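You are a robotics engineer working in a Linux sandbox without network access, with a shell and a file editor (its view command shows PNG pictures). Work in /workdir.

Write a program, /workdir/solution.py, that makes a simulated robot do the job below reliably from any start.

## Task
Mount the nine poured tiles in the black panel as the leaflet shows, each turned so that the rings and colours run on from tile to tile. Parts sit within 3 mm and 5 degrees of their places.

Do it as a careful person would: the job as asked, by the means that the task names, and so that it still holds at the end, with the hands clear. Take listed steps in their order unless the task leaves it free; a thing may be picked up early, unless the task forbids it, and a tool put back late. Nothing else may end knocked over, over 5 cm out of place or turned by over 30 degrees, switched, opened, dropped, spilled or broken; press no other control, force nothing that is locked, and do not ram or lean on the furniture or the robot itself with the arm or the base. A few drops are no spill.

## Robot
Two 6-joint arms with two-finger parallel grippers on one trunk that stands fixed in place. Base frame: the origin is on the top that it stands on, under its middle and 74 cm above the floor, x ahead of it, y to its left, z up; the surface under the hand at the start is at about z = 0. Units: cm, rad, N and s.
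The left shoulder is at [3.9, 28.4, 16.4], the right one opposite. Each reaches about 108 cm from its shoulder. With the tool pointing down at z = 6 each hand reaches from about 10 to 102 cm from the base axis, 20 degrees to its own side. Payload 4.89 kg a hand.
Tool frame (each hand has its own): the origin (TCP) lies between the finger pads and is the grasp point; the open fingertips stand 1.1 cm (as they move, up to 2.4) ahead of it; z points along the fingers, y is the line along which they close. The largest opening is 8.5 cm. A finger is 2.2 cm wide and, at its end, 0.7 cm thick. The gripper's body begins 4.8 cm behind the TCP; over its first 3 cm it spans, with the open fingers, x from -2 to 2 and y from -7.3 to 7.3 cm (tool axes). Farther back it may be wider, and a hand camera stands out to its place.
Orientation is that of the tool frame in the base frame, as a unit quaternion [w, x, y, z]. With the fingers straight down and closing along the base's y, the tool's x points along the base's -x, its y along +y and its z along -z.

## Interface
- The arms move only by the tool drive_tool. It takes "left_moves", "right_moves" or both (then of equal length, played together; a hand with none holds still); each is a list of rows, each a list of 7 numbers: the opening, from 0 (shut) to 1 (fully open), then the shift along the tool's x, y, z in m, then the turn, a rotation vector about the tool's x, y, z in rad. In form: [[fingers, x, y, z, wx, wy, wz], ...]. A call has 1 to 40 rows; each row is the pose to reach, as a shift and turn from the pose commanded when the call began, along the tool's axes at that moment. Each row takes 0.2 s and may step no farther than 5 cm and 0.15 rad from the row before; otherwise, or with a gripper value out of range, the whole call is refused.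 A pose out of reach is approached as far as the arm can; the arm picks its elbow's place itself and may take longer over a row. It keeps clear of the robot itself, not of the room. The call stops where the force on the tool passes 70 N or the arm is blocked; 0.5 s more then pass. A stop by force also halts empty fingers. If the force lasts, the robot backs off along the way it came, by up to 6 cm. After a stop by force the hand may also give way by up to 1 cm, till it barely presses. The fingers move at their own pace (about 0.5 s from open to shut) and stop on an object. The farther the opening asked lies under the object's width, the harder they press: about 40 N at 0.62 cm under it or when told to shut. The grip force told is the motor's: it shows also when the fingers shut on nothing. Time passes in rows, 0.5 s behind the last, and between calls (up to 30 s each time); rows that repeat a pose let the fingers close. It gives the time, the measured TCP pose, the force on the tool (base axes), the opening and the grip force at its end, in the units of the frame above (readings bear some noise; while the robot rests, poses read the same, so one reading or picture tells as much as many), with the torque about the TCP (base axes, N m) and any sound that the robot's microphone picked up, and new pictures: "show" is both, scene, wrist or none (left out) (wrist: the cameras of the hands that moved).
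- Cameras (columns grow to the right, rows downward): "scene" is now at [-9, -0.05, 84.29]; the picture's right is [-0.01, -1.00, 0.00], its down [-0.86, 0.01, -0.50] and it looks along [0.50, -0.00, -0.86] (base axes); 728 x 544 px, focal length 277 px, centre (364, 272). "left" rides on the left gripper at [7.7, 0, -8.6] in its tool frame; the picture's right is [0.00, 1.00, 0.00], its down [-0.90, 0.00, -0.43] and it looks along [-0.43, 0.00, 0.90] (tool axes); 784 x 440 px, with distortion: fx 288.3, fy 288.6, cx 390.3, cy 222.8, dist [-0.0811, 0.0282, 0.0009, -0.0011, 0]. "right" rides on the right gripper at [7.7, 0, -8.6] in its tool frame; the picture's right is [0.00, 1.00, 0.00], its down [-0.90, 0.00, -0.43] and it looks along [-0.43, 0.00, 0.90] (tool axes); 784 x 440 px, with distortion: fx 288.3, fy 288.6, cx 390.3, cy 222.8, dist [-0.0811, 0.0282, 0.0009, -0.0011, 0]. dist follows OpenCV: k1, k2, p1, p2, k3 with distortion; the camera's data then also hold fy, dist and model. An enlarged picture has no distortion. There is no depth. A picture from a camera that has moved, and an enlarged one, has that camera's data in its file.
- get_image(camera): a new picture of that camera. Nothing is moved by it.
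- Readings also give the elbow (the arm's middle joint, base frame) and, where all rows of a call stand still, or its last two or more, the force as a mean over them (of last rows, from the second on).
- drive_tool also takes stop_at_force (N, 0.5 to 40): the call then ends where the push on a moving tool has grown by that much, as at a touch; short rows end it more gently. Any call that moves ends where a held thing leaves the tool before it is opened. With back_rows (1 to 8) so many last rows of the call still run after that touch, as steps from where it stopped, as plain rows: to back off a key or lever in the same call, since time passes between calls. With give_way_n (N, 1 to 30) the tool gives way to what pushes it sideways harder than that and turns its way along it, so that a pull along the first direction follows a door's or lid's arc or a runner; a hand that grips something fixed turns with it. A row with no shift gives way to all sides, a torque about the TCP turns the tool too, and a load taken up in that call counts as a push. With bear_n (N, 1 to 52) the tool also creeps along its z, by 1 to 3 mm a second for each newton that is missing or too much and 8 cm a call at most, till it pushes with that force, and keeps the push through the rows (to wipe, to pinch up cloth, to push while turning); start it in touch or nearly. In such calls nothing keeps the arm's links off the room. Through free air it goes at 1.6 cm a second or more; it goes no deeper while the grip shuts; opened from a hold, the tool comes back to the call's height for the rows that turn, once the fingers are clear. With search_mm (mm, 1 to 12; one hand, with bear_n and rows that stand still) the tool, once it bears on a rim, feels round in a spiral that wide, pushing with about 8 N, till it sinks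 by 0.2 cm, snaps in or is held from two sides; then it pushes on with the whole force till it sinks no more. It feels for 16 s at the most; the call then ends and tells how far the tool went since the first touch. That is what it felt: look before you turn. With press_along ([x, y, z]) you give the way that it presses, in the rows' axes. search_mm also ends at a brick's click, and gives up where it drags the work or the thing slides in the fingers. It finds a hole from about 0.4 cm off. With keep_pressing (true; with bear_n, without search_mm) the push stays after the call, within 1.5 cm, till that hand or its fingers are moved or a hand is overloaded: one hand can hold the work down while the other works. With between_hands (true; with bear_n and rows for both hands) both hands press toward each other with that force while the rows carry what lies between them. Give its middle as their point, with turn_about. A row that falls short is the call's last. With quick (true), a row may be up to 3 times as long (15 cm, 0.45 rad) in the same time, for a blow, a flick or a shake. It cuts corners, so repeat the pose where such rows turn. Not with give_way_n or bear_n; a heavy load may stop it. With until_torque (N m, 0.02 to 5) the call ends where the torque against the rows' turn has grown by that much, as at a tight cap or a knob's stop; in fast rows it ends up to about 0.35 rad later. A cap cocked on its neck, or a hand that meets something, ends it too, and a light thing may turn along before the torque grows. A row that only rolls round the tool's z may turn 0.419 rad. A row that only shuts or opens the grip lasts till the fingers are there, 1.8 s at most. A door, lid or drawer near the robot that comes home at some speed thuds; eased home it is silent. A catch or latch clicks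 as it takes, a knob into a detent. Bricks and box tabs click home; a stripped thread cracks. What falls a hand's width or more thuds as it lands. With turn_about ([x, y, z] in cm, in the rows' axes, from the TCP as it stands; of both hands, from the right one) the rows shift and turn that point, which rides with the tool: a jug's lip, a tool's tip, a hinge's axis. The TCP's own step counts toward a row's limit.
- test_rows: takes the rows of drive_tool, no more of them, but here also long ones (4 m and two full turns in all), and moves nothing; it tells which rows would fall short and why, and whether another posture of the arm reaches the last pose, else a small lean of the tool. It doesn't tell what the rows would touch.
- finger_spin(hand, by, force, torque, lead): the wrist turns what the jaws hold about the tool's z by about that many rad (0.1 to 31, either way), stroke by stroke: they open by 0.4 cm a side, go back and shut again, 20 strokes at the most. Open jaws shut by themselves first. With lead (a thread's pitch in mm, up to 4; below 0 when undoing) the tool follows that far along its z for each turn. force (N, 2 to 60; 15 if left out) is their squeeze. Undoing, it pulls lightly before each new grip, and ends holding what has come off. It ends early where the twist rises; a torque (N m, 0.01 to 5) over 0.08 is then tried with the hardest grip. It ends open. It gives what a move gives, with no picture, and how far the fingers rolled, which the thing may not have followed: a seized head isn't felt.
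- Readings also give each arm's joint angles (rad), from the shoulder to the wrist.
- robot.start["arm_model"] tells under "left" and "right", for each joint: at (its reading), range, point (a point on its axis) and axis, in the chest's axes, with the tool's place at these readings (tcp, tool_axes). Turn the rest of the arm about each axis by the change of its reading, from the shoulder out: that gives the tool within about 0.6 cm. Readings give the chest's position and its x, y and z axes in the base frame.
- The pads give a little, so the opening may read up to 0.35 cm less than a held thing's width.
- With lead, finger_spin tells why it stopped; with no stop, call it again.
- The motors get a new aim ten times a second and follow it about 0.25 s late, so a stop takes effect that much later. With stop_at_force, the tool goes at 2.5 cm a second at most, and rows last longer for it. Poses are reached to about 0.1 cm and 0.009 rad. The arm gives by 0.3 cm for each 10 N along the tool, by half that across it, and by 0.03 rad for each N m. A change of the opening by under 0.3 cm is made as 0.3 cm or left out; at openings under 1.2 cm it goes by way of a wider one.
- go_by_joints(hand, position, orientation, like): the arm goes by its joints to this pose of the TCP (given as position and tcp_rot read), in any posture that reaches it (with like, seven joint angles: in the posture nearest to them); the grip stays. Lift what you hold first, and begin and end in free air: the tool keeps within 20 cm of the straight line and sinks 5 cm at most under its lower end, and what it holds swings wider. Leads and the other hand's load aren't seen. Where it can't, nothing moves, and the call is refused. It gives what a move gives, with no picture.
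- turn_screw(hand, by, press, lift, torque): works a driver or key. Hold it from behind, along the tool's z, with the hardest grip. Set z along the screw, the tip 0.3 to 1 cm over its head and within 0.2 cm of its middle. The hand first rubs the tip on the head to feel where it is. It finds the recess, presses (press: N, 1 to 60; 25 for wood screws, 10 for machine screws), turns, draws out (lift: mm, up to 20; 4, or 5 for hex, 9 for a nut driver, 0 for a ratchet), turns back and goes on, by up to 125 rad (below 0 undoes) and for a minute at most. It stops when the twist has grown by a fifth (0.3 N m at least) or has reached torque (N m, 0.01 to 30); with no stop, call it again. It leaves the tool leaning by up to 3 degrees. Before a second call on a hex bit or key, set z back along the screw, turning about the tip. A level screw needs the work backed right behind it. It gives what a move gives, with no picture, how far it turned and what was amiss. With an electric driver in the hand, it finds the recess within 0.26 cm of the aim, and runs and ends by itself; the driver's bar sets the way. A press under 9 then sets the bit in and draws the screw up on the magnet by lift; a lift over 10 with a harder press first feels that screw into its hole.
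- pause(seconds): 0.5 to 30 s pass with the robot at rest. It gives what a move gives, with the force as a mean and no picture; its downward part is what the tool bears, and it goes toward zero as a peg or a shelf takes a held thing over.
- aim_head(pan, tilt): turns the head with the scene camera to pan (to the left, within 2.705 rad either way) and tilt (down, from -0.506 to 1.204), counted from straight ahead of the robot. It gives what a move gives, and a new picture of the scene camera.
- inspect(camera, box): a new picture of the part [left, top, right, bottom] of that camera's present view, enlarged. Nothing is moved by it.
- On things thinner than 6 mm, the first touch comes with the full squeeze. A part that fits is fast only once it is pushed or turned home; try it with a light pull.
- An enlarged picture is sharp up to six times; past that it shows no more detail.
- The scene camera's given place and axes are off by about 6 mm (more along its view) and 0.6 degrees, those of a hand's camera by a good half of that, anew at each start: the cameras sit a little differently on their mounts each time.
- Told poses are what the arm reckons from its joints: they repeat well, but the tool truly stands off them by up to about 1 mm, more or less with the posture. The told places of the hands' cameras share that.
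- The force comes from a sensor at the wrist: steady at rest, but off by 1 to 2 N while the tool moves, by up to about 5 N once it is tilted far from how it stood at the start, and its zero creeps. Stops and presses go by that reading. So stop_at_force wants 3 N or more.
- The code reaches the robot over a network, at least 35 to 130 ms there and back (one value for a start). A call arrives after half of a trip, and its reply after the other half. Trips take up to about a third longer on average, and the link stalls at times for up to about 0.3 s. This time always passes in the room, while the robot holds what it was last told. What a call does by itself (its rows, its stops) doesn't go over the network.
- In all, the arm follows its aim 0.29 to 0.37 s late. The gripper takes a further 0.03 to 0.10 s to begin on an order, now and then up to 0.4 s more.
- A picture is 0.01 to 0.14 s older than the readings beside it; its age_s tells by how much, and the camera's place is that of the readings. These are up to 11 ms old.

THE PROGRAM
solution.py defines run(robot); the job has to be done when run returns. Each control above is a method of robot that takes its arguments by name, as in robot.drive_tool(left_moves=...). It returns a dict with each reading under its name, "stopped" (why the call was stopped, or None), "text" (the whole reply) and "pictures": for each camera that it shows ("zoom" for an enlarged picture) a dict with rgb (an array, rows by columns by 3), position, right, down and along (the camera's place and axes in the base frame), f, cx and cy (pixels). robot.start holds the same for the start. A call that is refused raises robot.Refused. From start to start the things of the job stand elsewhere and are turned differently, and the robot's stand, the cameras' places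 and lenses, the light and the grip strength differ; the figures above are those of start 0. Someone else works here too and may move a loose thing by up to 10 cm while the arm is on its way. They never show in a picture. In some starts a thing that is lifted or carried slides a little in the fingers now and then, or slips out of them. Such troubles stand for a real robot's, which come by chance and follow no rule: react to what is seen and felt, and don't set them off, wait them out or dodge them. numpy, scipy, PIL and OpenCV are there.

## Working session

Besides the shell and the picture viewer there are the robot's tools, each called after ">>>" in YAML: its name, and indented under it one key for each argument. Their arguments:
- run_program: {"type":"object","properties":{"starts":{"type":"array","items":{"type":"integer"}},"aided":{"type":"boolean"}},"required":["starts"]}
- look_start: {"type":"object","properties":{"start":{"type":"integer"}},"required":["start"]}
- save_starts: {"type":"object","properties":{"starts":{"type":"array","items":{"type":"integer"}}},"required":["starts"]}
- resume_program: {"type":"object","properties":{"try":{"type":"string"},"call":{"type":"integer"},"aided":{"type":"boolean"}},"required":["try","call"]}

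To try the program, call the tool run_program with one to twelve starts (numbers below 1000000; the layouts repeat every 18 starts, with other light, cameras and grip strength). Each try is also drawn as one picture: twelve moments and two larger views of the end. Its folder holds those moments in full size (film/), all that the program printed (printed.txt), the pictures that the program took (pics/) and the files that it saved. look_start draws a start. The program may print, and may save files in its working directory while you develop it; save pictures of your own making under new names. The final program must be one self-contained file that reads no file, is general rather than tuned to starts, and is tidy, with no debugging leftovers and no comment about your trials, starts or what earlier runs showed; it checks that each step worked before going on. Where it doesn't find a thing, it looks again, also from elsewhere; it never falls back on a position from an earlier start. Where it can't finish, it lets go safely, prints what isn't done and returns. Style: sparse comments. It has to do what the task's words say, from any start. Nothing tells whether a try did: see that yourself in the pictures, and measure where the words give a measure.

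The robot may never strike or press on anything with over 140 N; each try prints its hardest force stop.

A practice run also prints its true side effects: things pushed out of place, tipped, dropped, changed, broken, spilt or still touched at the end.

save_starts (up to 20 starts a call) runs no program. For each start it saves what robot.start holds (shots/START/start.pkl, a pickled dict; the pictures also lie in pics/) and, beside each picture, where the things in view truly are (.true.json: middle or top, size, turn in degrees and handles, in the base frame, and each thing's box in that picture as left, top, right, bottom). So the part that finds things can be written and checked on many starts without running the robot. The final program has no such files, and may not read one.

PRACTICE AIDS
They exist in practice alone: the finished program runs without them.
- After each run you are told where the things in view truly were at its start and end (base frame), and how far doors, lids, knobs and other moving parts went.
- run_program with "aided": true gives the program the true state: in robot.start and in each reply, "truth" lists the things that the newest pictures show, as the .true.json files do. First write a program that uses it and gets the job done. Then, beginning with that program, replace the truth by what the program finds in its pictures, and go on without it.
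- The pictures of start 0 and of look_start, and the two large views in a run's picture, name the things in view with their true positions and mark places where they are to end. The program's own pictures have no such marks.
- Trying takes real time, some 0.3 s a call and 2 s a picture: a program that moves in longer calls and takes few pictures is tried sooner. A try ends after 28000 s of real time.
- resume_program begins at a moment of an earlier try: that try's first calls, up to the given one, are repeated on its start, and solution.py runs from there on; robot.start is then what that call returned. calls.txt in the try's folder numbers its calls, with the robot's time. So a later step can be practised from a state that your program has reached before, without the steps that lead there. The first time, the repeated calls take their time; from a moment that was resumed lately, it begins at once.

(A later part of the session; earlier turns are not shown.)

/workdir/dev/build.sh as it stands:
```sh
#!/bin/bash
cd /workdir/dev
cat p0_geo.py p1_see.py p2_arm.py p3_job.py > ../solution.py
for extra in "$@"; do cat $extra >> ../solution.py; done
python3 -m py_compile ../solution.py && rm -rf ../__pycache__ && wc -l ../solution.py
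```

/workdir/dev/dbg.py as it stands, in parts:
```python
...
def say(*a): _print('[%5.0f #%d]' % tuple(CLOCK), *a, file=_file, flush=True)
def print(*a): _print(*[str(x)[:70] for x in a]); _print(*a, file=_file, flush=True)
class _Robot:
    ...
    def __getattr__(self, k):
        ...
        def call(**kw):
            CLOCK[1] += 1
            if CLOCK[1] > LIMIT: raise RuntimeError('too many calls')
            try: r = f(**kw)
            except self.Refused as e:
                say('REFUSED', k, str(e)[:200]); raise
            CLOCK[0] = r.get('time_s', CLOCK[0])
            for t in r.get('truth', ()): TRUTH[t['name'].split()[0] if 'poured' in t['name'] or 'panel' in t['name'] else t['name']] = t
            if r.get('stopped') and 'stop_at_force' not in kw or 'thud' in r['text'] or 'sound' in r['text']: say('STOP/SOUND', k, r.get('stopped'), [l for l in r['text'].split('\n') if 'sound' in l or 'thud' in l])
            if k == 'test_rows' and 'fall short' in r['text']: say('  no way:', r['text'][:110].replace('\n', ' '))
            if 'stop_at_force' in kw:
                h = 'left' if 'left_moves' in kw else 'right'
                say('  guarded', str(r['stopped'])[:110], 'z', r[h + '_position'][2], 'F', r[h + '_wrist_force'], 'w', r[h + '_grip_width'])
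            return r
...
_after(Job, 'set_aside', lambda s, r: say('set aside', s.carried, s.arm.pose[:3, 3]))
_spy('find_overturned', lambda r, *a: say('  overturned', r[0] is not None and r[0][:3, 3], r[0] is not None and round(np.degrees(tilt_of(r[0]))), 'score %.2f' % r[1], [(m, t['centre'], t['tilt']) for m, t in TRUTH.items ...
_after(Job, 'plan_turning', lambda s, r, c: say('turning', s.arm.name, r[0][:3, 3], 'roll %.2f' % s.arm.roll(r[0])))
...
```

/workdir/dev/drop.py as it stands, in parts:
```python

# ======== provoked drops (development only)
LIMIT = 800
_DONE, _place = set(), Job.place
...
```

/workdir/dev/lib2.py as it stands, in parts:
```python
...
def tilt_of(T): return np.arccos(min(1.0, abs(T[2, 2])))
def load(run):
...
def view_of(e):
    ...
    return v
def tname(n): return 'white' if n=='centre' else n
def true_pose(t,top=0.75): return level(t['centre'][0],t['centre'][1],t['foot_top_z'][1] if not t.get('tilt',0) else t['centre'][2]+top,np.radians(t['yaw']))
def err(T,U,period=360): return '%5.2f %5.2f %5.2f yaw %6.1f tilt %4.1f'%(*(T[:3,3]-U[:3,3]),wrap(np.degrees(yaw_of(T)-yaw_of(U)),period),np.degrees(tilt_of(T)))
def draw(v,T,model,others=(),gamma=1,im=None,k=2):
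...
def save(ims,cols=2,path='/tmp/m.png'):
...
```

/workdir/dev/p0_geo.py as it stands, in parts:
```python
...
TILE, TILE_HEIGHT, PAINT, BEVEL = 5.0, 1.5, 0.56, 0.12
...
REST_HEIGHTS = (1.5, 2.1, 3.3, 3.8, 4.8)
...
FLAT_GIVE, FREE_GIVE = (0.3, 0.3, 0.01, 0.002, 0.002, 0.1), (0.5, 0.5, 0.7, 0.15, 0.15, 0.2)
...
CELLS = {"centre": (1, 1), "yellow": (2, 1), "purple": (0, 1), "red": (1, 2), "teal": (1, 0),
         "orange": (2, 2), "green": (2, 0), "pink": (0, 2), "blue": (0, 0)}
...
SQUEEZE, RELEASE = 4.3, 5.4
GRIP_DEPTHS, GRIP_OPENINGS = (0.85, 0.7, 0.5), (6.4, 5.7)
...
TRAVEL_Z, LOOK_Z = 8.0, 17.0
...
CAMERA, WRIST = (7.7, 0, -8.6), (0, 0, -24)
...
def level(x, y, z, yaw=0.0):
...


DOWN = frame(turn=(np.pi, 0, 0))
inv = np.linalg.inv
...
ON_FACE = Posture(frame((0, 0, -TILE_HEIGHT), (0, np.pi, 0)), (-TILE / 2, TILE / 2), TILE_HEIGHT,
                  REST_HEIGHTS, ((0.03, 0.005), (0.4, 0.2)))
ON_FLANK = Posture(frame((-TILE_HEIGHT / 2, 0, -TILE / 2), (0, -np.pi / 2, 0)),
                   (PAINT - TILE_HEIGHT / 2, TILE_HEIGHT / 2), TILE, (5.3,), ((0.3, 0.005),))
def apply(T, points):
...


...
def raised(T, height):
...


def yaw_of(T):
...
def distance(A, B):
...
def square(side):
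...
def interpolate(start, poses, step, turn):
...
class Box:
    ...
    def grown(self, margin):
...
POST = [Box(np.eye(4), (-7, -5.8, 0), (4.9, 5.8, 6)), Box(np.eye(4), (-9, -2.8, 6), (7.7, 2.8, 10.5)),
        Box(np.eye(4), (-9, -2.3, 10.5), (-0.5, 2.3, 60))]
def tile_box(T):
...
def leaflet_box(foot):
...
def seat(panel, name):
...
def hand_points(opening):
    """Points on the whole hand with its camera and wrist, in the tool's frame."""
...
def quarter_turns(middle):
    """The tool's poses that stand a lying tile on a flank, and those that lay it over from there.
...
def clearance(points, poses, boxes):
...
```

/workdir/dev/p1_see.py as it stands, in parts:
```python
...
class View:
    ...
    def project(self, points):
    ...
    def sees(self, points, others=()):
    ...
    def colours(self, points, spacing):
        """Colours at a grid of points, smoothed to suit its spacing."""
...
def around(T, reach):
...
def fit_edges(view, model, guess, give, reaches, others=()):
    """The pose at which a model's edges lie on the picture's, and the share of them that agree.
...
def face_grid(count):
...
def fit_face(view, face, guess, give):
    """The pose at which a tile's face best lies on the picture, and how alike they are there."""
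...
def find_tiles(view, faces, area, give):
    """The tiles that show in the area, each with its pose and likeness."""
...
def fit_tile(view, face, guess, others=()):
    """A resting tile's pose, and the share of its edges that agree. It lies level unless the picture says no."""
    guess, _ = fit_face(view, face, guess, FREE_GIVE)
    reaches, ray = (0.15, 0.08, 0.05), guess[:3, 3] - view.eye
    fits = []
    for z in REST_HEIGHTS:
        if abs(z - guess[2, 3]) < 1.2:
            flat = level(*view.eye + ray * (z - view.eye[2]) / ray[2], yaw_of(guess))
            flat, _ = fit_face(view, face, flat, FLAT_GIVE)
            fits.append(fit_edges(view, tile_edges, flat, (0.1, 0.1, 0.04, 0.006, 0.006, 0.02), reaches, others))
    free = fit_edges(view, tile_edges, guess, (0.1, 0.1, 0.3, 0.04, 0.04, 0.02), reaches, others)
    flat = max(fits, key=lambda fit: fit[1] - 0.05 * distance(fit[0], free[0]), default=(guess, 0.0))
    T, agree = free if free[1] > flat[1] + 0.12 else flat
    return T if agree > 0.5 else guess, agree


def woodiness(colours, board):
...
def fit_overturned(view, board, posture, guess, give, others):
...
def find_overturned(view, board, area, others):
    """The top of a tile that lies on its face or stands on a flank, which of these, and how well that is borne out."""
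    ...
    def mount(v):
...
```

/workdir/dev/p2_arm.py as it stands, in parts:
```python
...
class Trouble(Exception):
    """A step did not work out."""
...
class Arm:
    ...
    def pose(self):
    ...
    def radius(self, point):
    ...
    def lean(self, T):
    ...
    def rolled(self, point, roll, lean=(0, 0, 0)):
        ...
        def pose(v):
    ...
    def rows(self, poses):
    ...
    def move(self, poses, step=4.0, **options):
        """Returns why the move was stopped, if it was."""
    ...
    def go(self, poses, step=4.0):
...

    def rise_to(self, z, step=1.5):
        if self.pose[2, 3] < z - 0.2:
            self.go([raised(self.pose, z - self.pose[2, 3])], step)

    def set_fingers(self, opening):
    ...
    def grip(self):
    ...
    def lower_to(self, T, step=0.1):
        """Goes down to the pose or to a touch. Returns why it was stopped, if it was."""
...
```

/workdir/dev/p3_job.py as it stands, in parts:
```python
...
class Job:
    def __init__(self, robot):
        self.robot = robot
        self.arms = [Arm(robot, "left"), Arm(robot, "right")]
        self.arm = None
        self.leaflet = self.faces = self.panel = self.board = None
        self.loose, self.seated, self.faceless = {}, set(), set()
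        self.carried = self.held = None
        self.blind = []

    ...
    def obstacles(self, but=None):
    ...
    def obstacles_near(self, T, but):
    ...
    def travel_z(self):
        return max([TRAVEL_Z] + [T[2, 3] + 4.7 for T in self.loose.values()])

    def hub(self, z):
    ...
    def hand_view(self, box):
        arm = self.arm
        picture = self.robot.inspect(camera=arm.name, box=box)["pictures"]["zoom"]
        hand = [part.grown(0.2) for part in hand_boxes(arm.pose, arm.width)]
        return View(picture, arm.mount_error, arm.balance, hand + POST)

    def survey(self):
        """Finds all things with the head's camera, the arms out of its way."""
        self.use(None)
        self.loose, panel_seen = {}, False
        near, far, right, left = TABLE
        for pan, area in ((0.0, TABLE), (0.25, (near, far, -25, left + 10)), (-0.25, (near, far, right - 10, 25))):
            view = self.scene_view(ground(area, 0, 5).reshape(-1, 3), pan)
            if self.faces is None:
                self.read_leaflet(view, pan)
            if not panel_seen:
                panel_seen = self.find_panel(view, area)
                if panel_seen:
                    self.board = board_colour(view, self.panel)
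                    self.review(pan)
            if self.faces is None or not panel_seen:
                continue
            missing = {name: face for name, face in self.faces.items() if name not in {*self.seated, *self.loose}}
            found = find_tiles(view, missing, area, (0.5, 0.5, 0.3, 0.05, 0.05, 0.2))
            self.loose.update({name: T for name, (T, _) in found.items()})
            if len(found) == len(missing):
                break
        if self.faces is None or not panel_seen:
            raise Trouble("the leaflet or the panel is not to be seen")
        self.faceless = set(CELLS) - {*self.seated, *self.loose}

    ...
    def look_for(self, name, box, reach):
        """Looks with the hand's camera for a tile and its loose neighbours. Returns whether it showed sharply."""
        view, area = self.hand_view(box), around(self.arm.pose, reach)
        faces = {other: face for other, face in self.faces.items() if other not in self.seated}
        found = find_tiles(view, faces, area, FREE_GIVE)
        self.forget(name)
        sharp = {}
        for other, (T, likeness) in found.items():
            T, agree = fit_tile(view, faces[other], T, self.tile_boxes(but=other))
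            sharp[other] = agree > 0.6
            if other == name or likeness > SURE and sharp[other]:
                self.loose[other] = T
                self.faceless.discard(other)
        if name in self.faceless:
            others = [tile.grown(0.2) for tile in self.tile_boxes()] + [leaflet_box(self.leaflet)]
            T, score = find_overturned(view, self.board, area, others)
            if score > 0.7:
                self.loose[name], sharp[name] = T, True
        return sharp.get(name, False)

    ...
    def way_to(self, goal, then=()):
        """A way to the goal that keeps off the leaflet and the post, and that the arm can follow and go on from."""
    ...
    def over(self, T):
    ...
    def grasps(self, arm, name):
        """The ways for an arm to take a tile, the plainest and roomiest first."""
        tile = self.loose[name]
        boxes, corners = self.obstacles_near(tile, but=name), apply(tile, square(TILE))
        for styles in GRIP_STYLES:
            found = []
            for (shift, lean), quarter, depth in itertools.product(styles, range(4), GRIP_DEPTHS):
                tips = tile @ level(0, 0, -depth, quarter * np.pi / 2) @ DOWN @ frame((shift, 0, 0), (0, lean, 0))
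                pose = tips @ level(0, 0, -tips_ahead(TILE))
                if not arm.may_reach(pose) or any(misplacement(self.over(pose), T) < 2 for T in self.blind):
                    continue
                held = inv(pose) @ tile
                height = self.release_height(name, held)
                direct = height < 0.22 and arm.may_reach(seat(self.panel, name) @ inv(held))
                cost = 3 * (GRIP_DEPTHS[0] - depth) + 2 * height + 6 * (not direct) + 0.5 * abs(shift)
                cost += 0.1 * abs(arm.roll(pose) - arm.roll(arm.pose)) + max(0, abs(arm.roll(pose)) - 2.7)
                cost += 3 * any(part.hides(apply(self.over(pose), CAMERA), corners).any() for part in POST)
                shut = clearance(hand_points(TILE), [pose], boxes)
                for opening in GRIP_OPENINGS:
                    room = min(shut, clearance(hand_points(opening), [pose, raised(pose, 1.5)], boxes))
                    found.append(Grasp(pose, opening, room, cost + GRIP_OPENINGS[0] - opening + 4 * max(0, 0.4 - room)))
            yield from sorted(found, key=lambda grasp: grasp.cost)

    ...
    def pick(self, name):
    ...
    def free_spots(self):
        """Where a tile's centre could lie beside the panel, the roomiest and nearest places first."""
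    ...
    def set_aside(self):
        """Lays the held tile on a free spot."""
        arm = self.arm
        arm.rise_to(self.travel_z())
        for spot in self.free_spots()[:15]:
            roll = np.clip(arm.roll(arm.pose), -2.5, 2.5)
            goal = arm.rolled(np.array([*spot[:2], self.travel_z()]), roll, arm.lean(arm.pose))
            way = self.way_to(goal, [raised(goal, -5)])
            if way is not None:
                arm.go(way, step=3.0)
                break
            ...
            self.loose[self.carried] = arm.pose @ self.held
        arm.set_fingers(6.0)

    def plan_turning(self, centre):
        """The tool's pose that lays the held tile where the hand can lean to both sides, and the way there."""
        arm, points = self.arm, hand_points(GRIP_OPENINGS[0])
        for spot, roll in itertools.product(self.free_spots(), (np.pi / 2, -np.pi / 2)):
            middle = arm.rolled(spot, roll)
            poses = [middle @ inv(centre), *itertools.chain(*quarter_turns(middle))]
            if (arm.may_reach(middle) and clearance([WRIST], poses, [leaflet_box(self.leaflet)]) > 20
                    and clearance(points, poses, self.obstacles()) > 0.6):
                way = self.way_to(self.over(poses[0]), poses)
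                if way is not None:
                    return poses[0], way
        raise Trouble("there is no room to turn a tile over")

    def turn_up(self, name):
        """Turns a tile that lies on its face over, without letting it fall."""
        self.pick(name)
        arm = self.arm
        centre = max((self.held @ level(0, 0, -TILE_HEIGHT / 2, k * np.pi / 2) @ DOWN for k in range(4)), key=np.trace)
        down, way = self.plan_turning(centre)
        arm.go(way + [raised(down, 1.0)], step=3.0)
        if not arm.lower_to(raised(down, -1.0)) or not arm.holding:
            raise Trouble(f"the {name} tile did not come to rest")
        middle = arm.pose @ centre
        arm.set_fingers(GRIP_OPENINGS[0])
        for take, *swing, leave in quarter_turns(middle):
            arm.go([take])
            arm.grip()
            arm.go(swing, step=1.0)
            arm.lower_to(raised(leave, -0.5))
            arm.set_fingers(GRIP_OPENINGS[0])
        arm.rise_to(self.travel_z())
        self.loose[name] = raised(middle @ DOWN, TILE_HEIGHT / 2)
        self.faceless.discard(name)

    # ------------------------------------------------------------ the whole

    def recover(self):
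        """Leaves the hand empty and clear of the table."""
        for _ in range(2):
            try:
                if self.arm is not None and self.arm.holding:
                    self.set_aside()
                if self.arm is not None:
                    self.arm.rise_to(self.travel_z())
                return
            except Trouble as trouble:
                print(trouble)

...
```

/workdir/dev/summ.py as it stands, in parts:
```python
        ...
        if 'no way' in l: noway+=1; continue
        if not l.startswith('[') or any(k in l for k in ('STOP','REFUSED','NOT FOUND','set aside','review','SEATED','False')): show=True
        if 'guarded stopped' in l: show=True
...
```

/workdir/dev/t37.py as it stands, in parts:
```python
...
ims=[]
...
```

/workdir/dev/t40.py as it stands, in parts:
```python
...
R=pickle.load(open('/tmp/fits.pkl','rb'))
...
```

```bash
cd /workdir/dev; python3 - <<'EOF'
s=open('p3_job.py').read()
def rep(a,b,n=1):
    global s
    assert s.count(a)==n,(a,s.count(a))
    s=s.replace(a,b)
rep("self.loose, self.seated, self.faceless = {}, set(), set()","self.loose, self.seated, self.faceless = {}, set(), {}")
rep('''        return max([TRAVEL_Z] + [T[2, 3] + 4.7 for T in self.loose.values()])
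''','''        hang = self.faceless.get(self.carried, ON_FACE).height - TILE_HEIGHT
        return hang + max([TRAVEL_Z] + [T[2, 3] + 4.7 for T in self.loose.values()])
''')
rep("self.faceless = set(CELLS) - {*self.seated, *self.loose}","self.faceless = {name: ON_FACE for name in CELLS if name not in {*self.seated, *self.loose}}")
rep("self.faceless.discard(other)","self.faceless.pop(other, None)")
rep('''            T, score = find_overturned(view, self.board, area, others)
            if score > 0.7:
                self.loose[name], sharp[name] = T, True
''','''            T, posture, score = find_overturned(view, self.board, area, others)
            if score > 0.7:
                self.loose[name], self.faceless[name], sharp[name] = T, posture, True
''')
rep('''        boxes, corners = self.obstacles_near(tile, but=name), apply(tile, square(TILE))
''','''        boxes, corners = self.obstacles_near(tile, but=name), apply(tile, square(TILE))
        quarters = (0,) if self.faceless.get(name) is ON_FLANK else range(4)
''')
rep("itertools.product(styles, range(4), GRIP_DEPTHS)","itertools.product(styles, quarters, GRIP_DEPTHS)")
a=s.index("    def plan_turning"); b=s.index("    # ------------------------------------------------------------ the whole")
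s=s[:a]+'''    def plan_turning(self, centre):
        """The tool's pose that sets the held tile down where the hand can lean to both sides, and the way there."""
        arm, points = self.arm, hand_points(GRIP_OPENINGS[0])
        for spot, roll in itertools.product(self.free_spots(), (np.pi / 2, -np.pi / 2)):
            middle = arm.rolled(spot, roll)
            poses = [middle @ inv(centre), *itertools.chain(*quarter_turns(middle))]
            if (33 < arm.radius(spot) < 90 and clearance([WRIST], poses, [leaflet_box(self.leaflet)]) > 20
                    and clearance(points, poses, self.obstacles()) > 0.6):
                way = self.way_to(self.over(poses[0]), poses)
                if way is not None:
                    return poses[0], way
        raise Trouble("there is no room to turn a tile over")

    def turn_up(self, name):
        """Turns a tile that lies on its face or stands on a flank face up, without letting it fall."""
        self.pick(name)
        arm, posture = self.arm, self.faceless[name]
        centre = max((self.held @ level(0, 0, TILE_HEIGHT / 2 - posture.height, k * np.pi / 2) @ DOWN
                      for k in range(4)), key=np.trace)
        down, way = self.plan_turning(centre)
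        arm.go(way + [raised(down, 1.0)], step=3.0)
        if not arm.lower_to(raised(down, -1.5)) or not arm.holding:
            raise Trouble(f"the {name} tile did not come to rest")
        middle = arm.pose @ centre
        arm.set_fingers(GRIP_OPENINGS[0])
        for take, *swing, leave in quarter_turns(middle)[posture is ON_FLANK:]:
            arm.go([take])
            arm.grip()
            arm.go(swing, step=1.0)
            arm.lower_to(raised(leave, -0.7))
            arm.set_fingers(GRIP_OPENINGS[0])
        arm.rise_to(self.travel_z())
        self.loose[name] = raised(middle @ DOWN, TILE_HEIGHT / 2)
        del self.faceless[name]

'''+s[b:]
open('p3_job.py','w').write(s)
s=open('dbg.py').read()
rep("'score %.2f' % r[1], [(m, t['centre']","'flank' if r[1] is ON_FLANK else 'face', 'score %.2f' % r[2], [(m, t['centre']")
rep("            if k == 'test_rows' and","            if k == 'drive_tool' and 'out of reach' in r['text']: say('SHORT', r['text'][r['text'].index('out of reach'):][:170].replace('\\n', ' '))\n            if k == 'test_rows' and")
open('dbg.py','w').write(s)
EOF
sed -i "s/'STOP','REFUSED',/'STOP','REFUSED','SHORT','TURNED',/" summ.py
grep -n "look yellow\|yellow tile" ../runs/028_start207/debug.txt | tail -30 | cut -c1-150; grep -n "overturned" ../runs/028_start207/debug.txt | tail -22 | cut -c1-100
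cat > res1.py <<'EOF'

import pickle
np.set_printoptions(precision=2, suppress=True, linewidth=200)
def run(robot):
    if 'arm_model' not in robot.start: robot.start['arm_model'] = pickle.load(open('/workdir/shots/0/start.pkl', 'rb'))['arm_model']
    arm = Arm(robot, 'left'); arm.opening = SQUEEZE
    T = arm.rolled(arm.pose[:3, 3] + (0, 0, 3), arm.roll(arm.pose))
    print(robot.test_rows(left_moves=arm.rows(interpolate(arm.pose, [T], 1.5, .135)))['text'][:200])
    arm.move([T]); print(arm.pose[:3, 3], arm.lean(arm.pose), arm.reading['left_joint angles'], 'out of reach' in arm.reading['text'])
EOF
./build.sh res1.py
```

```text
23:[  122 #63] look yellow err(-0.07 0.03 -0.02 yaw -0.6 tilt 0.2/0) {'yellow': 0.92} agree 0.88
28:[  144 #76] look yellow NOT FOUND {'orange': 0.98} agree 0.00
32:[  198 #95] look yellow err(-0.15 0.03 0.23 yaw 179.6 tilt 0.0/172) {'green': 0.94} agree 0.00
35:[  208 #98] look yellow err(-0.18 0.00 0.03 yaw -180.0 tilt 8.1/172) {} agree 0.00
38:[  221 #102] look yellow err(-0.20 0.06 0.07 yaw 180.0 tilt 6.6/172) {} agree 0.00
307:[ 1307 #630] look yellow NOT FOUND {} agree 0.00
309:[ 1316 #633] look yellow NOT FOUND {} agree 0.00
311:[ 1326 #636] look yellow NOT FOUND {} agree 0.00
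313:[ 1334 #639] look yellow NOT FOUND {} agree 0.00
315:[ 1343 #642] look yellow NOT FOUND {} agree 0.00
317:[ 1352 #645] look yellow NOT FOUND {} agree 0.00
319:[ 1362 #648] look yellow NOT FOUND {} agree 0.00
321:[ 1373 #651] look yellow NOT FOUND {} agree 0.00
323:[ 1410 #662] look yellow NOT FOUND {} agree 0.00
325:[ 1420 #665] look yellow NOT FOUND {} agree 0.00
327:[ 1459 #677] look yellow NOT FOUND {} agree 0.00
329:[ 1471 #680] look yellow NOT FOUND {} agree 0.00
331:[ 1483 #683] look yellow NOT FOUND {'purple': 0.97} agree 0.00
333:[ 1495 #686] look yellow NOT FOUND {'purple': 0.96} agree 0.00
335:[ 1506 #689] look yellow NOT FOUND {'purple': 0.97} agree 0.00
337:[ 1517 #692] look yellow NOT FOUND {} agree 0.00
339:[ 1528 #695] look yellow NOT FOUND {'purple': 0.98, 'orange': 0.88} agree 0.00
341:[ 1539 #698] look yellow NOT FOUND {'purple': 0.97} agree 0.00
343:[ 1579 #710] look yellow NOT FOUND {'purple': 0.98} agree 0.00
345:[ 1590 #713] look yellow NOT FOUND {} agree 0.00
346:the yellow tile is not to be seen
326:[ 1459 #677]   overturned [ 11.21 -34.35   3.3 ] 0 score 0.34 [('yellow', [30.1, 28.1, 1.4], 180
328:[ 1471 #680]   overturned [  8.18 -36.69   4.8 ] 0 score 0.34 [('yellow', [30.1, 28.1, 1.4], 180
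330:[ 1483 #683]   overturned [29.99 27.14  1.59] 18 score 0.43 [('yellow', [30.1, 28.1, 1.4], 180),
332:[ 1495 #686]   overturned [31.8  25.93  3.8 ] 0 score 0.32 [('yellow', [30.1, 28.1, 1.4], 180), 
334:[ 1506 #689]   overturned [28.   27.17  3.8 ] 0 score 0.41 [('yellow', [30.1, 28.1, 1.4], 180), 
336:[ 1517 #692]   overturned [ 1.96 33.95  2.1 ] 0 score 0.31 [('yellow', [30.1, 28.1, 1.4], 180), 
338:[ 1528 #695]   overturned [38.51 17.46  4.8 ] 0 score 0.31 [('yellow', [30.1, 28.1, 1.4], 180), 
340:[ 1539 #698]   overturned [29.77 28.08  1.63] 4 score 0.36 [('yellow', [30.1, 28.1, 1.4], 180), 
342:[ 1579 #710]   overturned [15.21 38.73  2.1 ] 0 score 0.45 [('yellow', [30.1, 28.1, 1.4], 180), 
344:[ 1590 #713]   overturned [15.91 40.62  1.5 ] 0 score 0.37 [('yellow', [30.1, 28.1, 1.4], 180), 
358:[ 1654 #743]   overturned [39.81 18.94  3.8 ] 0 score 0.37 [('yellow', [30.1, 28.1, 1.4], 180), 
362:[ 1709 #761]   overturned [54.11 17.73  4.8 ] 0 score 0.20 [('yellow', [30.1, 28.1, 1.4], 180), 
364:[ 1719 #764]   overturned [39.58 21.46  1.5 ] 0 score 0.41 [('yellow', [30.1, 28.1, 1.4], 180), 
366:[ 1731 #767]   overturned [ 53.28 -16.74   1.5 ] 0 score 0.21 [('yellow', [30.1, 28.1, 1.4], 180
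368:[ 1742 #770]   overturned [40.07 18.    1.51] 11 score 0.29 [('yellow', [30.1, 28.1, 1.4], 180),
370:[ 1754 #773]   overturned [17.72  1.49  3.3 ] 0 score 0.16 [('yellow', [30.1, 28.1, 1.4], 180), 
372:[ 1763 #776]   overturned [17.34  5.69  3.8 ] 0 score 0.14 [('yellow', [30.1, 28.1, 1.4], 180), 
374:[ 1774 #779]   overturned [ 43.48 -34.28   3.3 ] 0 score 0.22 [('yellow', [30.1, 28.1, 1.4], 180
376:[ 1785 #782]   overturned [ 53.65 -20.26   1.84] 21 score 0.34 [('yellow', [30.1, 28.1, 1.4], 18
378:[ 1795 #785]   overturned [  0.16 -33.97   3.3 ] 0 score 0.23 [('yellow', [30.1, 28.1, 1.4], 180
380:[ 1806 #788]   overturned [13.39  0.64  1.5 ] 0 score 0.15 [('yellow', [30.1, 28.1, 1.4], 180), 
382:[ 1842 #799]   overturned [ 41.33 -35.85   3.8 ] 0 score 0.34 [('yellow', [30.1, 28.1, 1.4], 180
1342 ../solution.py
```

>>> resume_program:
  try: "028_start207"
  call: 136

```text
start 207: the program ran to its end; ended at 259 s after 2 calls; force stops 0; side effects: tile is still touched; picture: runs/031_start207/film.png
truly, at the start (base frame, cm): mounting panel middle [31.8, 4.7, 1.5], turned -90.0 degrees; blue poured tile middle [20.7, 31.2, 1.4], turned -14.0 degrees; purple poured tile middle [40.5, -22.3, 1.4], turned 63.0 degrees; pink poured tile middle [39.9, 30.4, 1.4], turned -34.0 degrees; teal poured tile middle [45.9, -13.9, 1.4], turned -71.0 degrees; white poured tile middle [16.3, 9.6, 1.1], turned 59.0 degrees; red poured tile middle [31.0, 19.5, 1.4], turned -96.0 degrees; green poured tile middle [27.7, -23.7, 1.4], turned 44.0 degrees; yellow poured tile middle [46.7, 12.8, 1.4], turned -96.0 degrees; orange poured tile middle [28.3, -11.0, 1.4], turned -132.0 degrees; leaflet middle [62.8, 4.0, 13.3], turned -90.0 degrees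; tile work board middle [35.1, 4.7, 0.3], turned -90.0 degrees
truly, at the end (base frame, cm): mounting panel middle [31.8, 4.7, 1.5], turned -90.0 degrees; blue poured tile middle [20.7, 31.2, 1.4], turned -14.0 degrees; purple poured tile middle [40.5, -22.3, 1.4], turned 63.0 degrees; pink poured tile middle [39.9, 30.4, 1.4], turned -34.0 degrees; teal poured tile middle [45.9, -13.9, 1.4], turned -71.0 degrees; white poured tile middle [31.9, 4.6, 2.6], turned -90.0 degrees; red poured tile middle [31.0, 19.5, 1.4], turned -96.0 degrees; green poured tile middle [27.7, -23.7, 1.4], turned 44.0 degrees; yellow poured tile middle [29.9, 28.6, 3.8], turned 91.0 degrees; orange poured tile middle [28.3, -11.0, 1.4], turned -132.0 degrees; tile work board middle [35.1, 4.7, 0.3], turned -90.0 degrees; leaflet middle [62.8, 4.0, 13.3], turned -90.0 degrees
left hand would fall short: row 1, 2, 3, 4, 5, 6 (row 1: the arm would meet the robot's body; short by 0.4 cm and 0.122 rad; another posture of the arm reaches the last pose)
[29.92 30.24  5.34] [-0.01  0.82  0.  ] [-0.822, -0.346, 0.0, 2.726, 1.717, 1.045, 0.574] True
```

```bash
cd /workdir/dev; cat > t45.py <<'EOF'
from lib2 import *
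import re
run,name=sys.argv[1:3]
L,faces=load(run); ims=[]
board=np.array(re.findall(r'balance \w+ \[[^\]]*\] \[([^\]]*)\]',open(glob.glob(f'/workdir/runs/{run}*/debug.txt')[0]).read())[-1].split(),float)
for c in map(int,sys.argv[3:]):
    e=L[c]; v=view_of(e); v.blockers+=POST; t=e['truth'][name]
    known={n:T for n,T in {**e['loose'],**{n:seat(e['panel'],n) for n in e['seated']}}.items() if n!=name}
    others=[tile_box(T).grown(.2) for T in known.values()]+[leaflet_box(e['leaflet'])]
    T,p,s=find_overturned(v,board,around(e['tool'],18),others)
    U=true_pose(t); U2,s2=fit_overturned(v,board,ON_FACE,U,(0.4,.4,.03,.005,.005,.1),others)
    pts=apply(U,face_grid(12)); col=v.colours(pts,.2)
    print(c,'best %.2f'%s,T[:3,3],'true-start %.2f'%s2,U2[:3,3],'wood %.2f seen %.2f'%(woodiness(col,board).mean(),v.sees(pts,others).mean()),col.mean((0,1)),board,{n:T[:3,3] for n,T in known.items() if distance(T,U)<9})
    im=draw(v,U2,functools.partial(overturned_edges,ON_FACE),others,k=1); ims.append(cv2.resize(im,None,fx=.6,fy=.6,interpolation=cv2.INTER_AREA))
save(ims,2)
EOF
python3 t45.py 028_start207 yellow 683 686 689 698
cat > res1.py <<'EOF'

import pickle
np.set_printoptions(precision=2, suppress=True, linewidth=200)
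def run(robot):
    if 'arm_model' not in robot.start: robot.start['arm_model'] = pickle.load(open('/workdir/shots/0/start.pkl', 'rb'))['arm_model']
    arm = Arm(robot, 'left'); arm.opening = SQUEEZE
    out = (arm.pose[:2, 3] - arm.base) / arm.radius(arm.pose[:3, 3])
    for d, h in ((1, 3), (2, 3), (3, 3), (4, 3), (3, 0), (3, 6), (6, 6)):
        T = level(*d * out, h) @ arm.pose
        print(d, h, robot.test_rows(left_moves=arm.rows(interpolate(arm.pose, [T], 1.5, .135)))['text'][:120])
EOF
./build.sh res1.py
```

```text
683 best 0.87 [39.41 19.2   5.71] true-start 0.00 [30.04 28.05  2.14] wood 0.46 seen 0.67 [121.17  97.27 104.11] [107.89 119.05 123.92] {'purple': array([32.24, 30.71,  2.19])}
686 best 0.74 [39.7  19.67  5.23] true-start 0.00 [30.06 28.12  2.15] wood 0.34 seen 0.19 [102.17  82.69  90.47] [107.89 119.05 123.92] {'purple': array([31.2 , 29.93,  3.3 ])}
689 best 0.45 [26.13 26.72  5.31] true-start 0.35 [29.97 28.04  2.15] wood 0.50 seen 0.37 [121.41  91.17  95.37] [107.89 119.05 123.92] {'purple': array([31.18, 29.65,  3.79])}
698 best 0.63 [31.59 26.33  5.72] true-start 0.00 [29.97 28.08  2.15] wood 0.32 seen 0.26 [115.8   86.64 113.52] [107.89 119.05 123.92] {'purple': array([31.1 , 29.79,  3.35])}
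1343 ../solution.py
```

View /tmp/m.png

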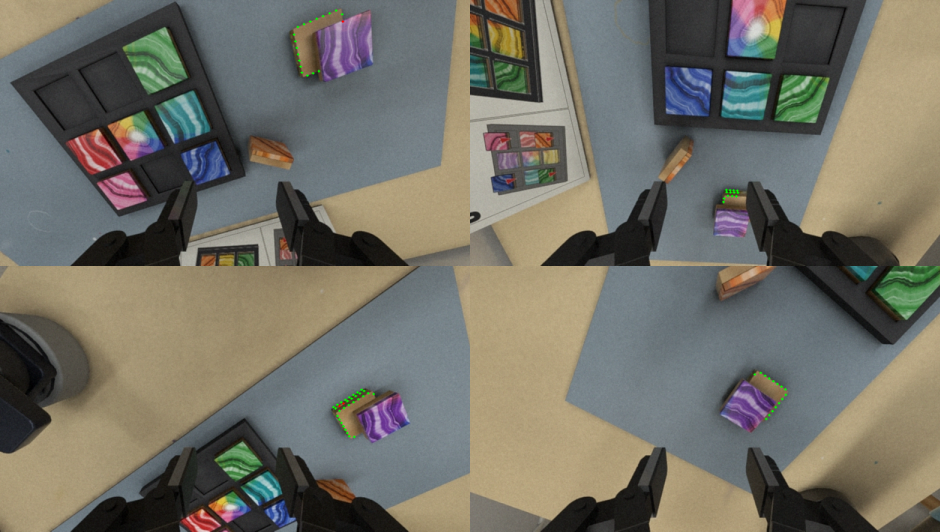

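>>> resume_program:
  try: "028_start207"
  call: 136

```text
start 207: the program ran to its end; ended at 259 s after 7 calls; force stops 0; side effects: tile is still touched; picture: runs/032_start207/film.png
truly, at the start (base frame, cm): mounting panel middle [31.8, 4.7, 1.5], turned -90.0 degrees; blue poured tile middle [20.7, 31.2, 1.4], turned -14.0 degrees; purple poured tile middle [40.5, -22.3, 1.4], turned 63.0 degrees; pink poured tile middle [39.9, 30.4, 1.4], turned -34.0 degrees; teal poured tile middle [45.9, -13.9, 1.4], turned -71.0 degrees; white poured tile middle [16.3, 9.6, 1.1], turned 59.0 degrees; red poured tile middle [31.0, 19.5, 1.4], turned -96.0 degrees; green poured tile middle [27.7, -23.7, 1.4], turned 44.0 degrees; yellow poured tile middle [46.7, 12.8, 1.4], turned -96.0 degrees; orange poured tile middle [28.3, -11.0, 1.4], turned -132.0 degrees; leaflet middle [62.8, 4.0, 13.3], turned -90.0 degrees; tile work board middle [35.1, 4.7, 0.3], turned -90.0 degrees
truly, at the end (base frame, cm): mounting panel middle [31.8, 4.7, 1.5], turned -90.0 degrees; blue poured tile middle [20.7, 31.2, 1.4], turned -14.0 degrees; purple poured tile middle [40.5, -22.3, 1.4], turned 63.0 degrees; pink poured tile middle [39.9, 30.4, 1.4], turned -34.0 degrees; teal poured tile middle [45.9, -13.9, 1.4], turned -71.0 degrees; white poured tile middle [31.9, 4.6, 2.6], turned -90.0 degrees; red poured tile middle [31.0, 19.5, 1.4], turned -96.0 degrees; green poured tile middle [27.7, -23.7, 1.4], turned 44.0 degrees; yellow poured tile middle [29.9, 28.6, 3.8], turned 91.0 degrees; orange poured tile middle [28.3, -11.0, 1.4], turned -132.0 degrees; tile work board middle [35.1, 4.7, 0.3], turned -90.0 degrees; leaflet middle [62.8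, 4.0, 13.3], turned -90.0 degrees
1 3 left hand would fall short: row 1, 2, 3 (row 1: the arm would meet the robot's body; short by 1.1 cm and 0.0 rad; anothe
2 3 every row is in reach
3 3 every row is in reach
4 3 every row is in reach
3 0 every row is in reach
3 6 every row is in reach
6 6 every row is in reach
```

```bash
cd /workdir/dev; grep -n -B12 -m1 "did not close" ../runs/028_start200/debug.txt | cut -c1-210; echo ...; grep -n -A3 "did not close" ../runs/028_start200/debug.txt | cut -c1-200 | tail -22
```

```text
41-[  130 #83] CHECK centre True off [ 0.05 -0.01 -0.01] mis 0.07 like 0.92 agree 0.90 err(-0.08 0.06 -0.01 yaw -0.4 tilt 0.2/0)
42-[  130 #84] plan yellow left open 6.4 room 1.61 cost 0.04 roll 0.31 held [0.   0.   1.24] lean [-0.01  0.02  0.  ] way 3
43-[  133 #86] look yellow err(-0.04 0.10 -0.06 yaw 0.0 tilt 0.2/0) {'yellow': 0.93, 'pink': 0.98} agree 0.96
44-[  133 #87] plan yellow left open 6.4 room 1.69 cost 0.00 roll 0.35 held [-0.   -0.    1.24] lean [-0.  0.  0.] way 1
45-[  142 #90]   guarded None z 3.28 F [0.0, -0.6, -0.1] w 6.39
46-[  152 #97] DROPPED yellow [ -1.46 -12.74] [13.4, 5.2, 1.3] [0.0, 2.6] tilt 13
47-provoked drop
48-[  153 #99] look yellow err(-0.19 0.13 -0.07 yaw -0.9 tilt 9.7/13) {'yellow': 0.95} agree 0.97
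49-[  153 #100] plan yellow left open 6.4 room 0.35 cost 0.67 roll 1.06 held [-0.    0.    1.39] lean [ 0.08 -0.15  0.01] way 2
50-[  160 #102] look yellow err(-0.75 -0.03 0.87 yaw 0.2 tilt 3.9/13) {'yellow': 0.84} agree 0.90
51-[  160 #103] plan yellow left open 6.4 room 1.10 cost 0.00 roll 1.08 held [0.   0.   1.24] lean [ 0.01 -0.07  0.  ] way 1
52-[  170 #106]   guarded None z 4.18 F [-0.4, -0.4, 0.2] w 6.39
53:the fingers did not close on a tile's sides
...
53:the fingers did not close on a tile's sides
54-[  180 #110] plan yellow left open 6.4 room 1.10 cost 0.00 roll 1.08 held [0.   0.   1.24] lean [ 0.01 -0.07  0.  ] way 1
55-[  181 #112] look yellow err(-0.60 0.25 0.74 yaw -0.8 tilt 4.2/12) {'yellow': 0.82} agree 0.92
56-[  181 #113] plan yellow left open 6.4 room 1.15 cost 0.00 roll 1.07 held [ 0.   -0.    1.24] lean [ 0.05 -0.06  0.  ] way 1
--
58:the fingers did not close on a tile's sides
59-[  194 #120] plan yellow left open 6.4 room 1.15 cost 0.00 roll 1.07 held [ 0.   -0.    1.24] lean [ 0.05 -0.06  0.  ] way 1
60-[  196 #122] look yellow err(-0.65 0.37 0.81 yaw -0.6 tilt 3.8/11) {'yellow': 0.8} agree 0.88
61-[  196 #123] plan yellow left open 6.4 room 1.48 cost 0.00 roll 1.08 held [-0.    0.    1.24] lean [ 0.06 -0.03  0.  ] way 1
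--
63:the fingers did not close on a tile's sides
64-[  225 #137] review 1 0.05/0.97 agree 0.93
65-[  225 #137] survey ['centre'] panel err(0.37 1.41 -1.13 yaw 0.4 tilt 0.6/0) yellow(13,6,2.1)0.96 purple(37,-23,2.0)0.96 red(42,24,1.9)0.96 teal(42,-11,2.0)0.96 orange(42,4,2.0)0.93 green(22,-23,1.
66-[  245 #142] plan yellow left open 6.4 room 0.54 cost 0.11 roll 1.07 held [0.   0.   1.24] lean [ 0.   -0.04  0.  ] way 3
--
70:the fingers did not close on a tile's sides
71-[  262 #152] plan yellow left open 6.4 room 2.08 cost 0.00 roll 1.11 held [0.   0.   1.24] lean [-0.    0.01  0.  ] way 1
72-[  263 #154] look yellow err(-0.10 0.15 -0.12 yaw -0.2 tilt 10.5/11) {'yellow': 0.82} agree 0.97
73-[  263 #155] plan yellow left open 6.4 room 0.94 cost 0.28 roll 1.07 held [ 0.17 -0.    1.26] lean [ 0.02  0.02 -0.  ] way 1
```

```bash
cd /workdir/dev; cat t37.py; cat > t46.py <<'EOF'
from lib2 import *
L,F=load('028_start200'); ims=[]
for c in (102,112,122,154):
    e=L[c]; v=view_of(e); v.blockers+=POST; t=e['truth']['yellow']; U=true_pose(t)
    f=find_tiles(v,{'yellow':F['yellow']},around(e['tool'],11),FREE_GIVE)['yellow']
    g,l=fit_face(v,F['yellow'],f[0],FREE_GIVE)
    T,a=fit_tile(v,F['yellow'],f[0])
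    print(c,'find',err(f[0],U),'%.2f'%f[1],'| refit',err(g,U),'%.2f'%l,'| tile',err(T,U),'%.2f'%a, 'seen %.2f'%v.sees(apply(U,face_grid(12))).mean())
    p=v.project(U[:3,3]); im=draw(v,T,tile_edges,k=1); ims.append(cv2.getRectSubPix(im,(400,400),tuple(map(float,p))))
save(ims,4)
EOF
python3 t46.py
```

```text
from lib2 import *
ims=[]
for a in sys.argv[1:]:
    run,c,n=a.split(':'); d=pickle.load(open(glob.glob(f'/workdir/runs/{run}/log.pkl')[0],'rb')); L={e['call']:e for e in d['log']}; F=d['faces']
    e=L[int(c)]; v=view_of(e); t=e['truth'][tname(n)]
    found=find_tiles(v,{n:F[n]},around(e['tool'],11 if e['tool'][2,3]<15 else 18),(0.5, 0.5, 0.7, 0.15, 0.15, 0.2)); G,l=found[n]
    oth=[tile_box(T) for m,T in e['loose'].items() if m!=n]+[tile_box(seat(e['panel'],m)) for m in e['seated']]
    T,ag=fit_tile(v,F[n],G,oth)
    mid=lambda T:apply(T,(0,0,-.75))-t['centre']
    print(a,'face',mid(G),round(np.degrees(tilt_of(G))),round(l,2),'edges',mid(T),round(np.degrees(tilt_of(T))),round(ag,2),'like',round(likeness_at(v,F[n],T),2),'true tilt',t['tilt'])
    v.image=np.clip(v.image,0,255); im=draw(v,T,tile_edges,oth,gamma=.7); p=(v.project(T[:3,3])*2).astype(int); r=int(v.scale(T[:3,3])*2*4.5)
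    im=np.pad(im,((r,r),(r,r),(0,0))); ims.append(cv2.resize(im[p[1]:p[1]+2*r,p[0]:p[0]+2*r],(420,420)))
save(ims,3)
102 find -0.56  0.13  0.52 yaw   -0.6 tilt  8.1 0.84 | refit -0.63  0.13  0.64 yaw   -0.4 tilt  7.2 0.84 | tile -0.75 -0.03  0.87 yaw    0.2 tilt  3.9 0.88 seen 1.00
112 find -0.49  0.12  0.53 yaw    0.4 tilt  6.7 0.82 | refit -0.58  0.11  0.68 yaw    0.6 tilt  5.5 0.82 | tile -0.60  0.25  0.74 yaw   -0.7 tilt  4.2 0.92 seen 1.00
122 find -0.54  0.18  0.59 yaw    0.2 tilt  5.7 0.80 | refit -0.68  0.19  0.84 yaw    0.5 tilt  3.9 0.80 | tile -0.62  0.35  0.74 yaw   -0.8 tilt  4.5 0.83 seen 1.00
154 find -0.36  0.15  0.42 yaw   -0.1 tilt  5.9 0.82 | refit -0.38  0.14  0.46 yaw   -0.1 tilt  5.7 0.82 | tile -0.10  0.15 -0.12 yaw   -0.2 tilt 10.5 0.97 seen 1.00
```

View /tmp/m.png

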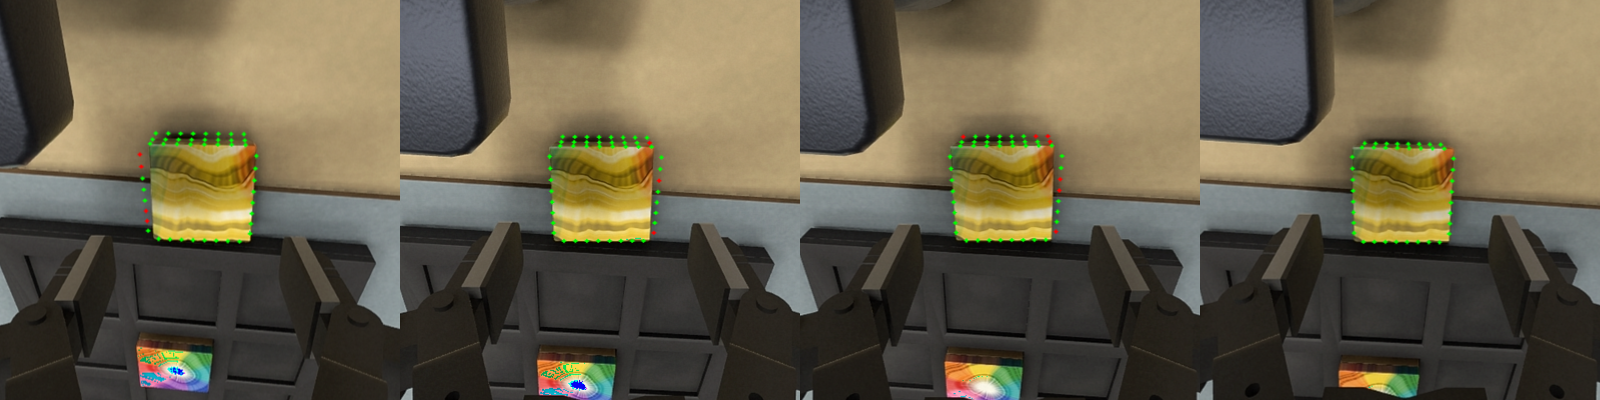

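```bash
cd /workdir/dev; cat > t47.py <<'EOF'
from lib2 import *
from multiprocessing import Pool
import re,os
def variant(view,face,guess,others,mode):
    guess, _ = fit_face(view, face, guess, FREE_GIVE)
    reaches, ray = (0.15, 0.08, 0.05), guess[:3, 3] - view.eye
    fits = []
    for z in REST_HEIGHTS:
        if abs(z - guess[2, 3]) < 1.2:
            flat = level(*view.eye + ray * (z - view.eye[2]) / ray[2], yaw_of(guess))
            flat, _ = fit_face(view, face, flat, FLAT_GIVE)
            fits.append(fit_edges(view, tile_edges, flat, (0.1, 0.1, 0.04, 0.006, 0.006, 0.02), reaches, others))
    out=[]
    G=(0.1, 0.1, 0.3, 0.04, 0.04, 0.02)
    A=fit_edges(view, tile_edges, guess, G, reaches, others)
    B=fit_edges(view, tile_edges, guess, (0.4,0.4,0.5,0.08,0.08,0.02), (0.25,*reaches), others)
    u=ray/np.linalg.norm(ray)
    Cs=[A]+[fit_edges(view, tile_edges, level(*u*d)@guess, (0.15,0.15,0.3,0.08,0.08,0.02), reaches, others) for d in (-.7,.7)]
    C=max(Cs,key=lambda f:f[1]-.03*distance(f[0],guess))
    D=max([A,B],key=lambda f:f[1])
    for free in (A,B,C,D):
        flat = max(fits, key=lambda fit: fit[1] - 0.05 * distance(fit[0], free[0]), default=(guess, 0.0))
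        T, agree = free if free[1] > flat[1] + 0.12 else flat
        out.append(T if agree > 0.5 else guess)
    return out
def one(run):
    L,F=load(run); res=[]
    looks=[(int(c),n) for c,n in re.findall(r'#(\d+)\] look (\w+) err',open(glob.glob(f'/workdir/runs/{run}*/debug.txt')[0]).read())]
    for k,(c,n) in enumerate(looks):
        e=L.get(c)
        if e is None: continue
        t=e['truth'][tname(n)]
        if t['tilt']>60 or (t['tilt']<3 and k%3): continue
        v=view_of(e); v.blockers+=POST; U=true_pose(t)
        f=find_tiles(v,{n:F[n]},around(U,5),FREE_GIVE).get(n)
        if not f: continue
        oth=[tile_box(T) for m,T in e['loose'].items() if m!=n]+[tile_box(seat(e['panel'],m)) for m in e['seated'] if m!=n]
        Ts=variant(v,F[n],f[0],oth,0)
        res.append((run,c,n,t['tilt'],e['tool'][2,3],[np.linalg.norm(apply(T,(0,0,-.75))-t['centre']) for T in Ts],[abs(np.degrees(tilt_of(T))-t['tilt']) for T in Ts]))
    return res
if __name__=='__main__':
    cv2.setNumThreads(1)
    runs=[os.path.basename(d) for d in sorted(glob.glob('/workdir/runs/02[4568]_*'))]
    with Pool(2) as p: R=sum(p.map(one,runs),[])
    pickle.dump(R,open('/tmp/R.pkl','wb'))
    for tag,sel in (('level',[r for r in R if r[3]<3]),('lean',[r for r in R if r[3]>=3])):
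        E=np.array([r[5] for r in sel]); A=np.array([r[6] for r in sel])
        print(tag,len(sel),'mean',E.mean(0),'>.45',(E>.45).sum(0),'tilt',A.mean(0),'>5',(A>5).sum(0))
    for r in R:
        if max(r[5])>.5: print(r[0],r[1],r[2],r[3],'z%.0f'%r[4],np.array(r[5]),np.array(r[6]).round())
EOF
time python3 t47.py
```

```text
level 40 mean [0.14 0.14 0.14 0.14] >.45 [1 1 1 1] tilt [0.18 0.18 0.18 0.18] >5 [0 0 0 0]
lean 47 mean [0.21 0.13 0.13 0.13] >.45 [4 1 0 0] tilt [1.81 1.3  1.07 1.11] >5 [6 3 2 2]
028_start200 102 yellow 13 z8 [1.12 0.12 0.12 0.12] [9. 0. 0. 0.]
028_start200 112 yellow 12 z8 [0.95 0.14 0.14 0.14] [8. 1. 1. 1.]
028_start200 122 yellow 11 z8 [1.01 0.2  0.2  0.2 ] [6. 0. 0. 0.]
028_start200 144 yellow 11 z8 [1.36 0.19 0.19 0.19] [11.  0.  0.  0.]
028_start203 339 pink 9 z17 [0.24 0.59 0.24 0.24] [1. 9. 1. 1.]
real	0m46.028s
user	1m28.979s
sys	0m0.788s
```

```bash
cd /workdir/dev; python3 - <<'EOF'
def rep(a,b,n=1):
    global s
    assert s.count(a)==n,(a,s.count(a))
    s=s.replace(a,b)
s=open('p1_see.py').read()
rep('''    free = fit_edges(view, tile_edges, guess, (0.1, 0.1, 0.3, 0.04, 0.04, 0.02), reaches, others)
''','''    free = max(fit_edges(view, tile_edges, guess, (0.1, 0.1, 0.3, 0.04, 0.04, 0.02), reaches, others),
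               fit_edges(view, tile_edges, guess, (0.4, 0.4, 0.5, 0.08, 0.08, 0.02), (0.25, *reaches), others),
               key=lambda fit: fit[1])
''')
open('p1_see.py','w').write(s)
s=open('p2_arm.py').read()
rep('''    def rise_to(self, z, step=1.5):
        if self.pose[2, 3] < z - 0.2:
            self.go([raised(self.pose, z - self.pose[2, 3])], step)
''','''    def rise_to(self, z, step=1.5, outward=0.0):
        if self.pose[2, 3] < z - 0.2:
            point = self.pose[:3, 3]
            self.go([level(*outward * (point[:2] - self.base) / self.radius(point), z - point[2]) @ self.pose], step)
''')
open('p2_arm.py','w').write(s)
s=open('p3_job.py').read()
rep('''        """Leaves the hand empty and clear of the table."""
        for _ in range(2):
            try:
                if self.arm is not None and self.arm.holding:
                    self.set_aside()
                if self.arm is not None:
                    self.arm.rise_to(self.travel_z())
                return
''','''        """Leaves the hand empty and clear of the table. Near its foot, an arm may be able to rise only outward."""
        for outward in (0, 4) if self.arm else ():
            try:
                self.arm.rise_to(self.travel_z(), outward=outward)
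                if self.arm.holding:
                    self.set_aside()
                return
''')
rep('''        arm = self.arm
        arm.rise_to(self.travel_z())
        for spot in self.free_spots()[:15]:''','''        arm = self.arm
        for spot in self.free_spots()[:15]:''')
rep('''        arm.set_fingers(6.0)
''','''        arm.set_fingers(6.0)
        arm.rise_to(self.travel_z())
''')
rep('''        self.loose, panel_seen = {}, False
''','''        overturned = {name: T for name, T in self.loose.items() if name in self.faceless}
        self.loose, panel_seen = {}, False
''')
rep('''        self.faceless = {name: ON_FACE for name in CELLS if name not in {*self.seated, *self.loose}}
''','''        self.faceless = {name: self.faceless.get(name, ON_FACE) for name in set(CELLS) - {*self.seated, *self.loose}}
        self.loose.update({name: T for name, T in overturned.items() if name in self.faceless})
''')
rep('''        for _ in range(2):
            for name in CELLS:
                job.mount(name)
            job.survey()
            if len(job.seated) == len(CELLS):
                break
''','''        for sweep in range(4):
            before = len(job.seated)
            for name in CELLS:
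                job.mount(name)
            job.survey()
            if len(job.seated) == len(CELLS) or sweep and len(job.seated) <= before:
                break
''')
open('p3_job.py','w').write(s)
EOF
sed -i 's/^LIMIT = 800/LIMIT = 1100/' drop.py; ./build.sh dbg.py drop.py
```

```text
1439 ../solution.py
```

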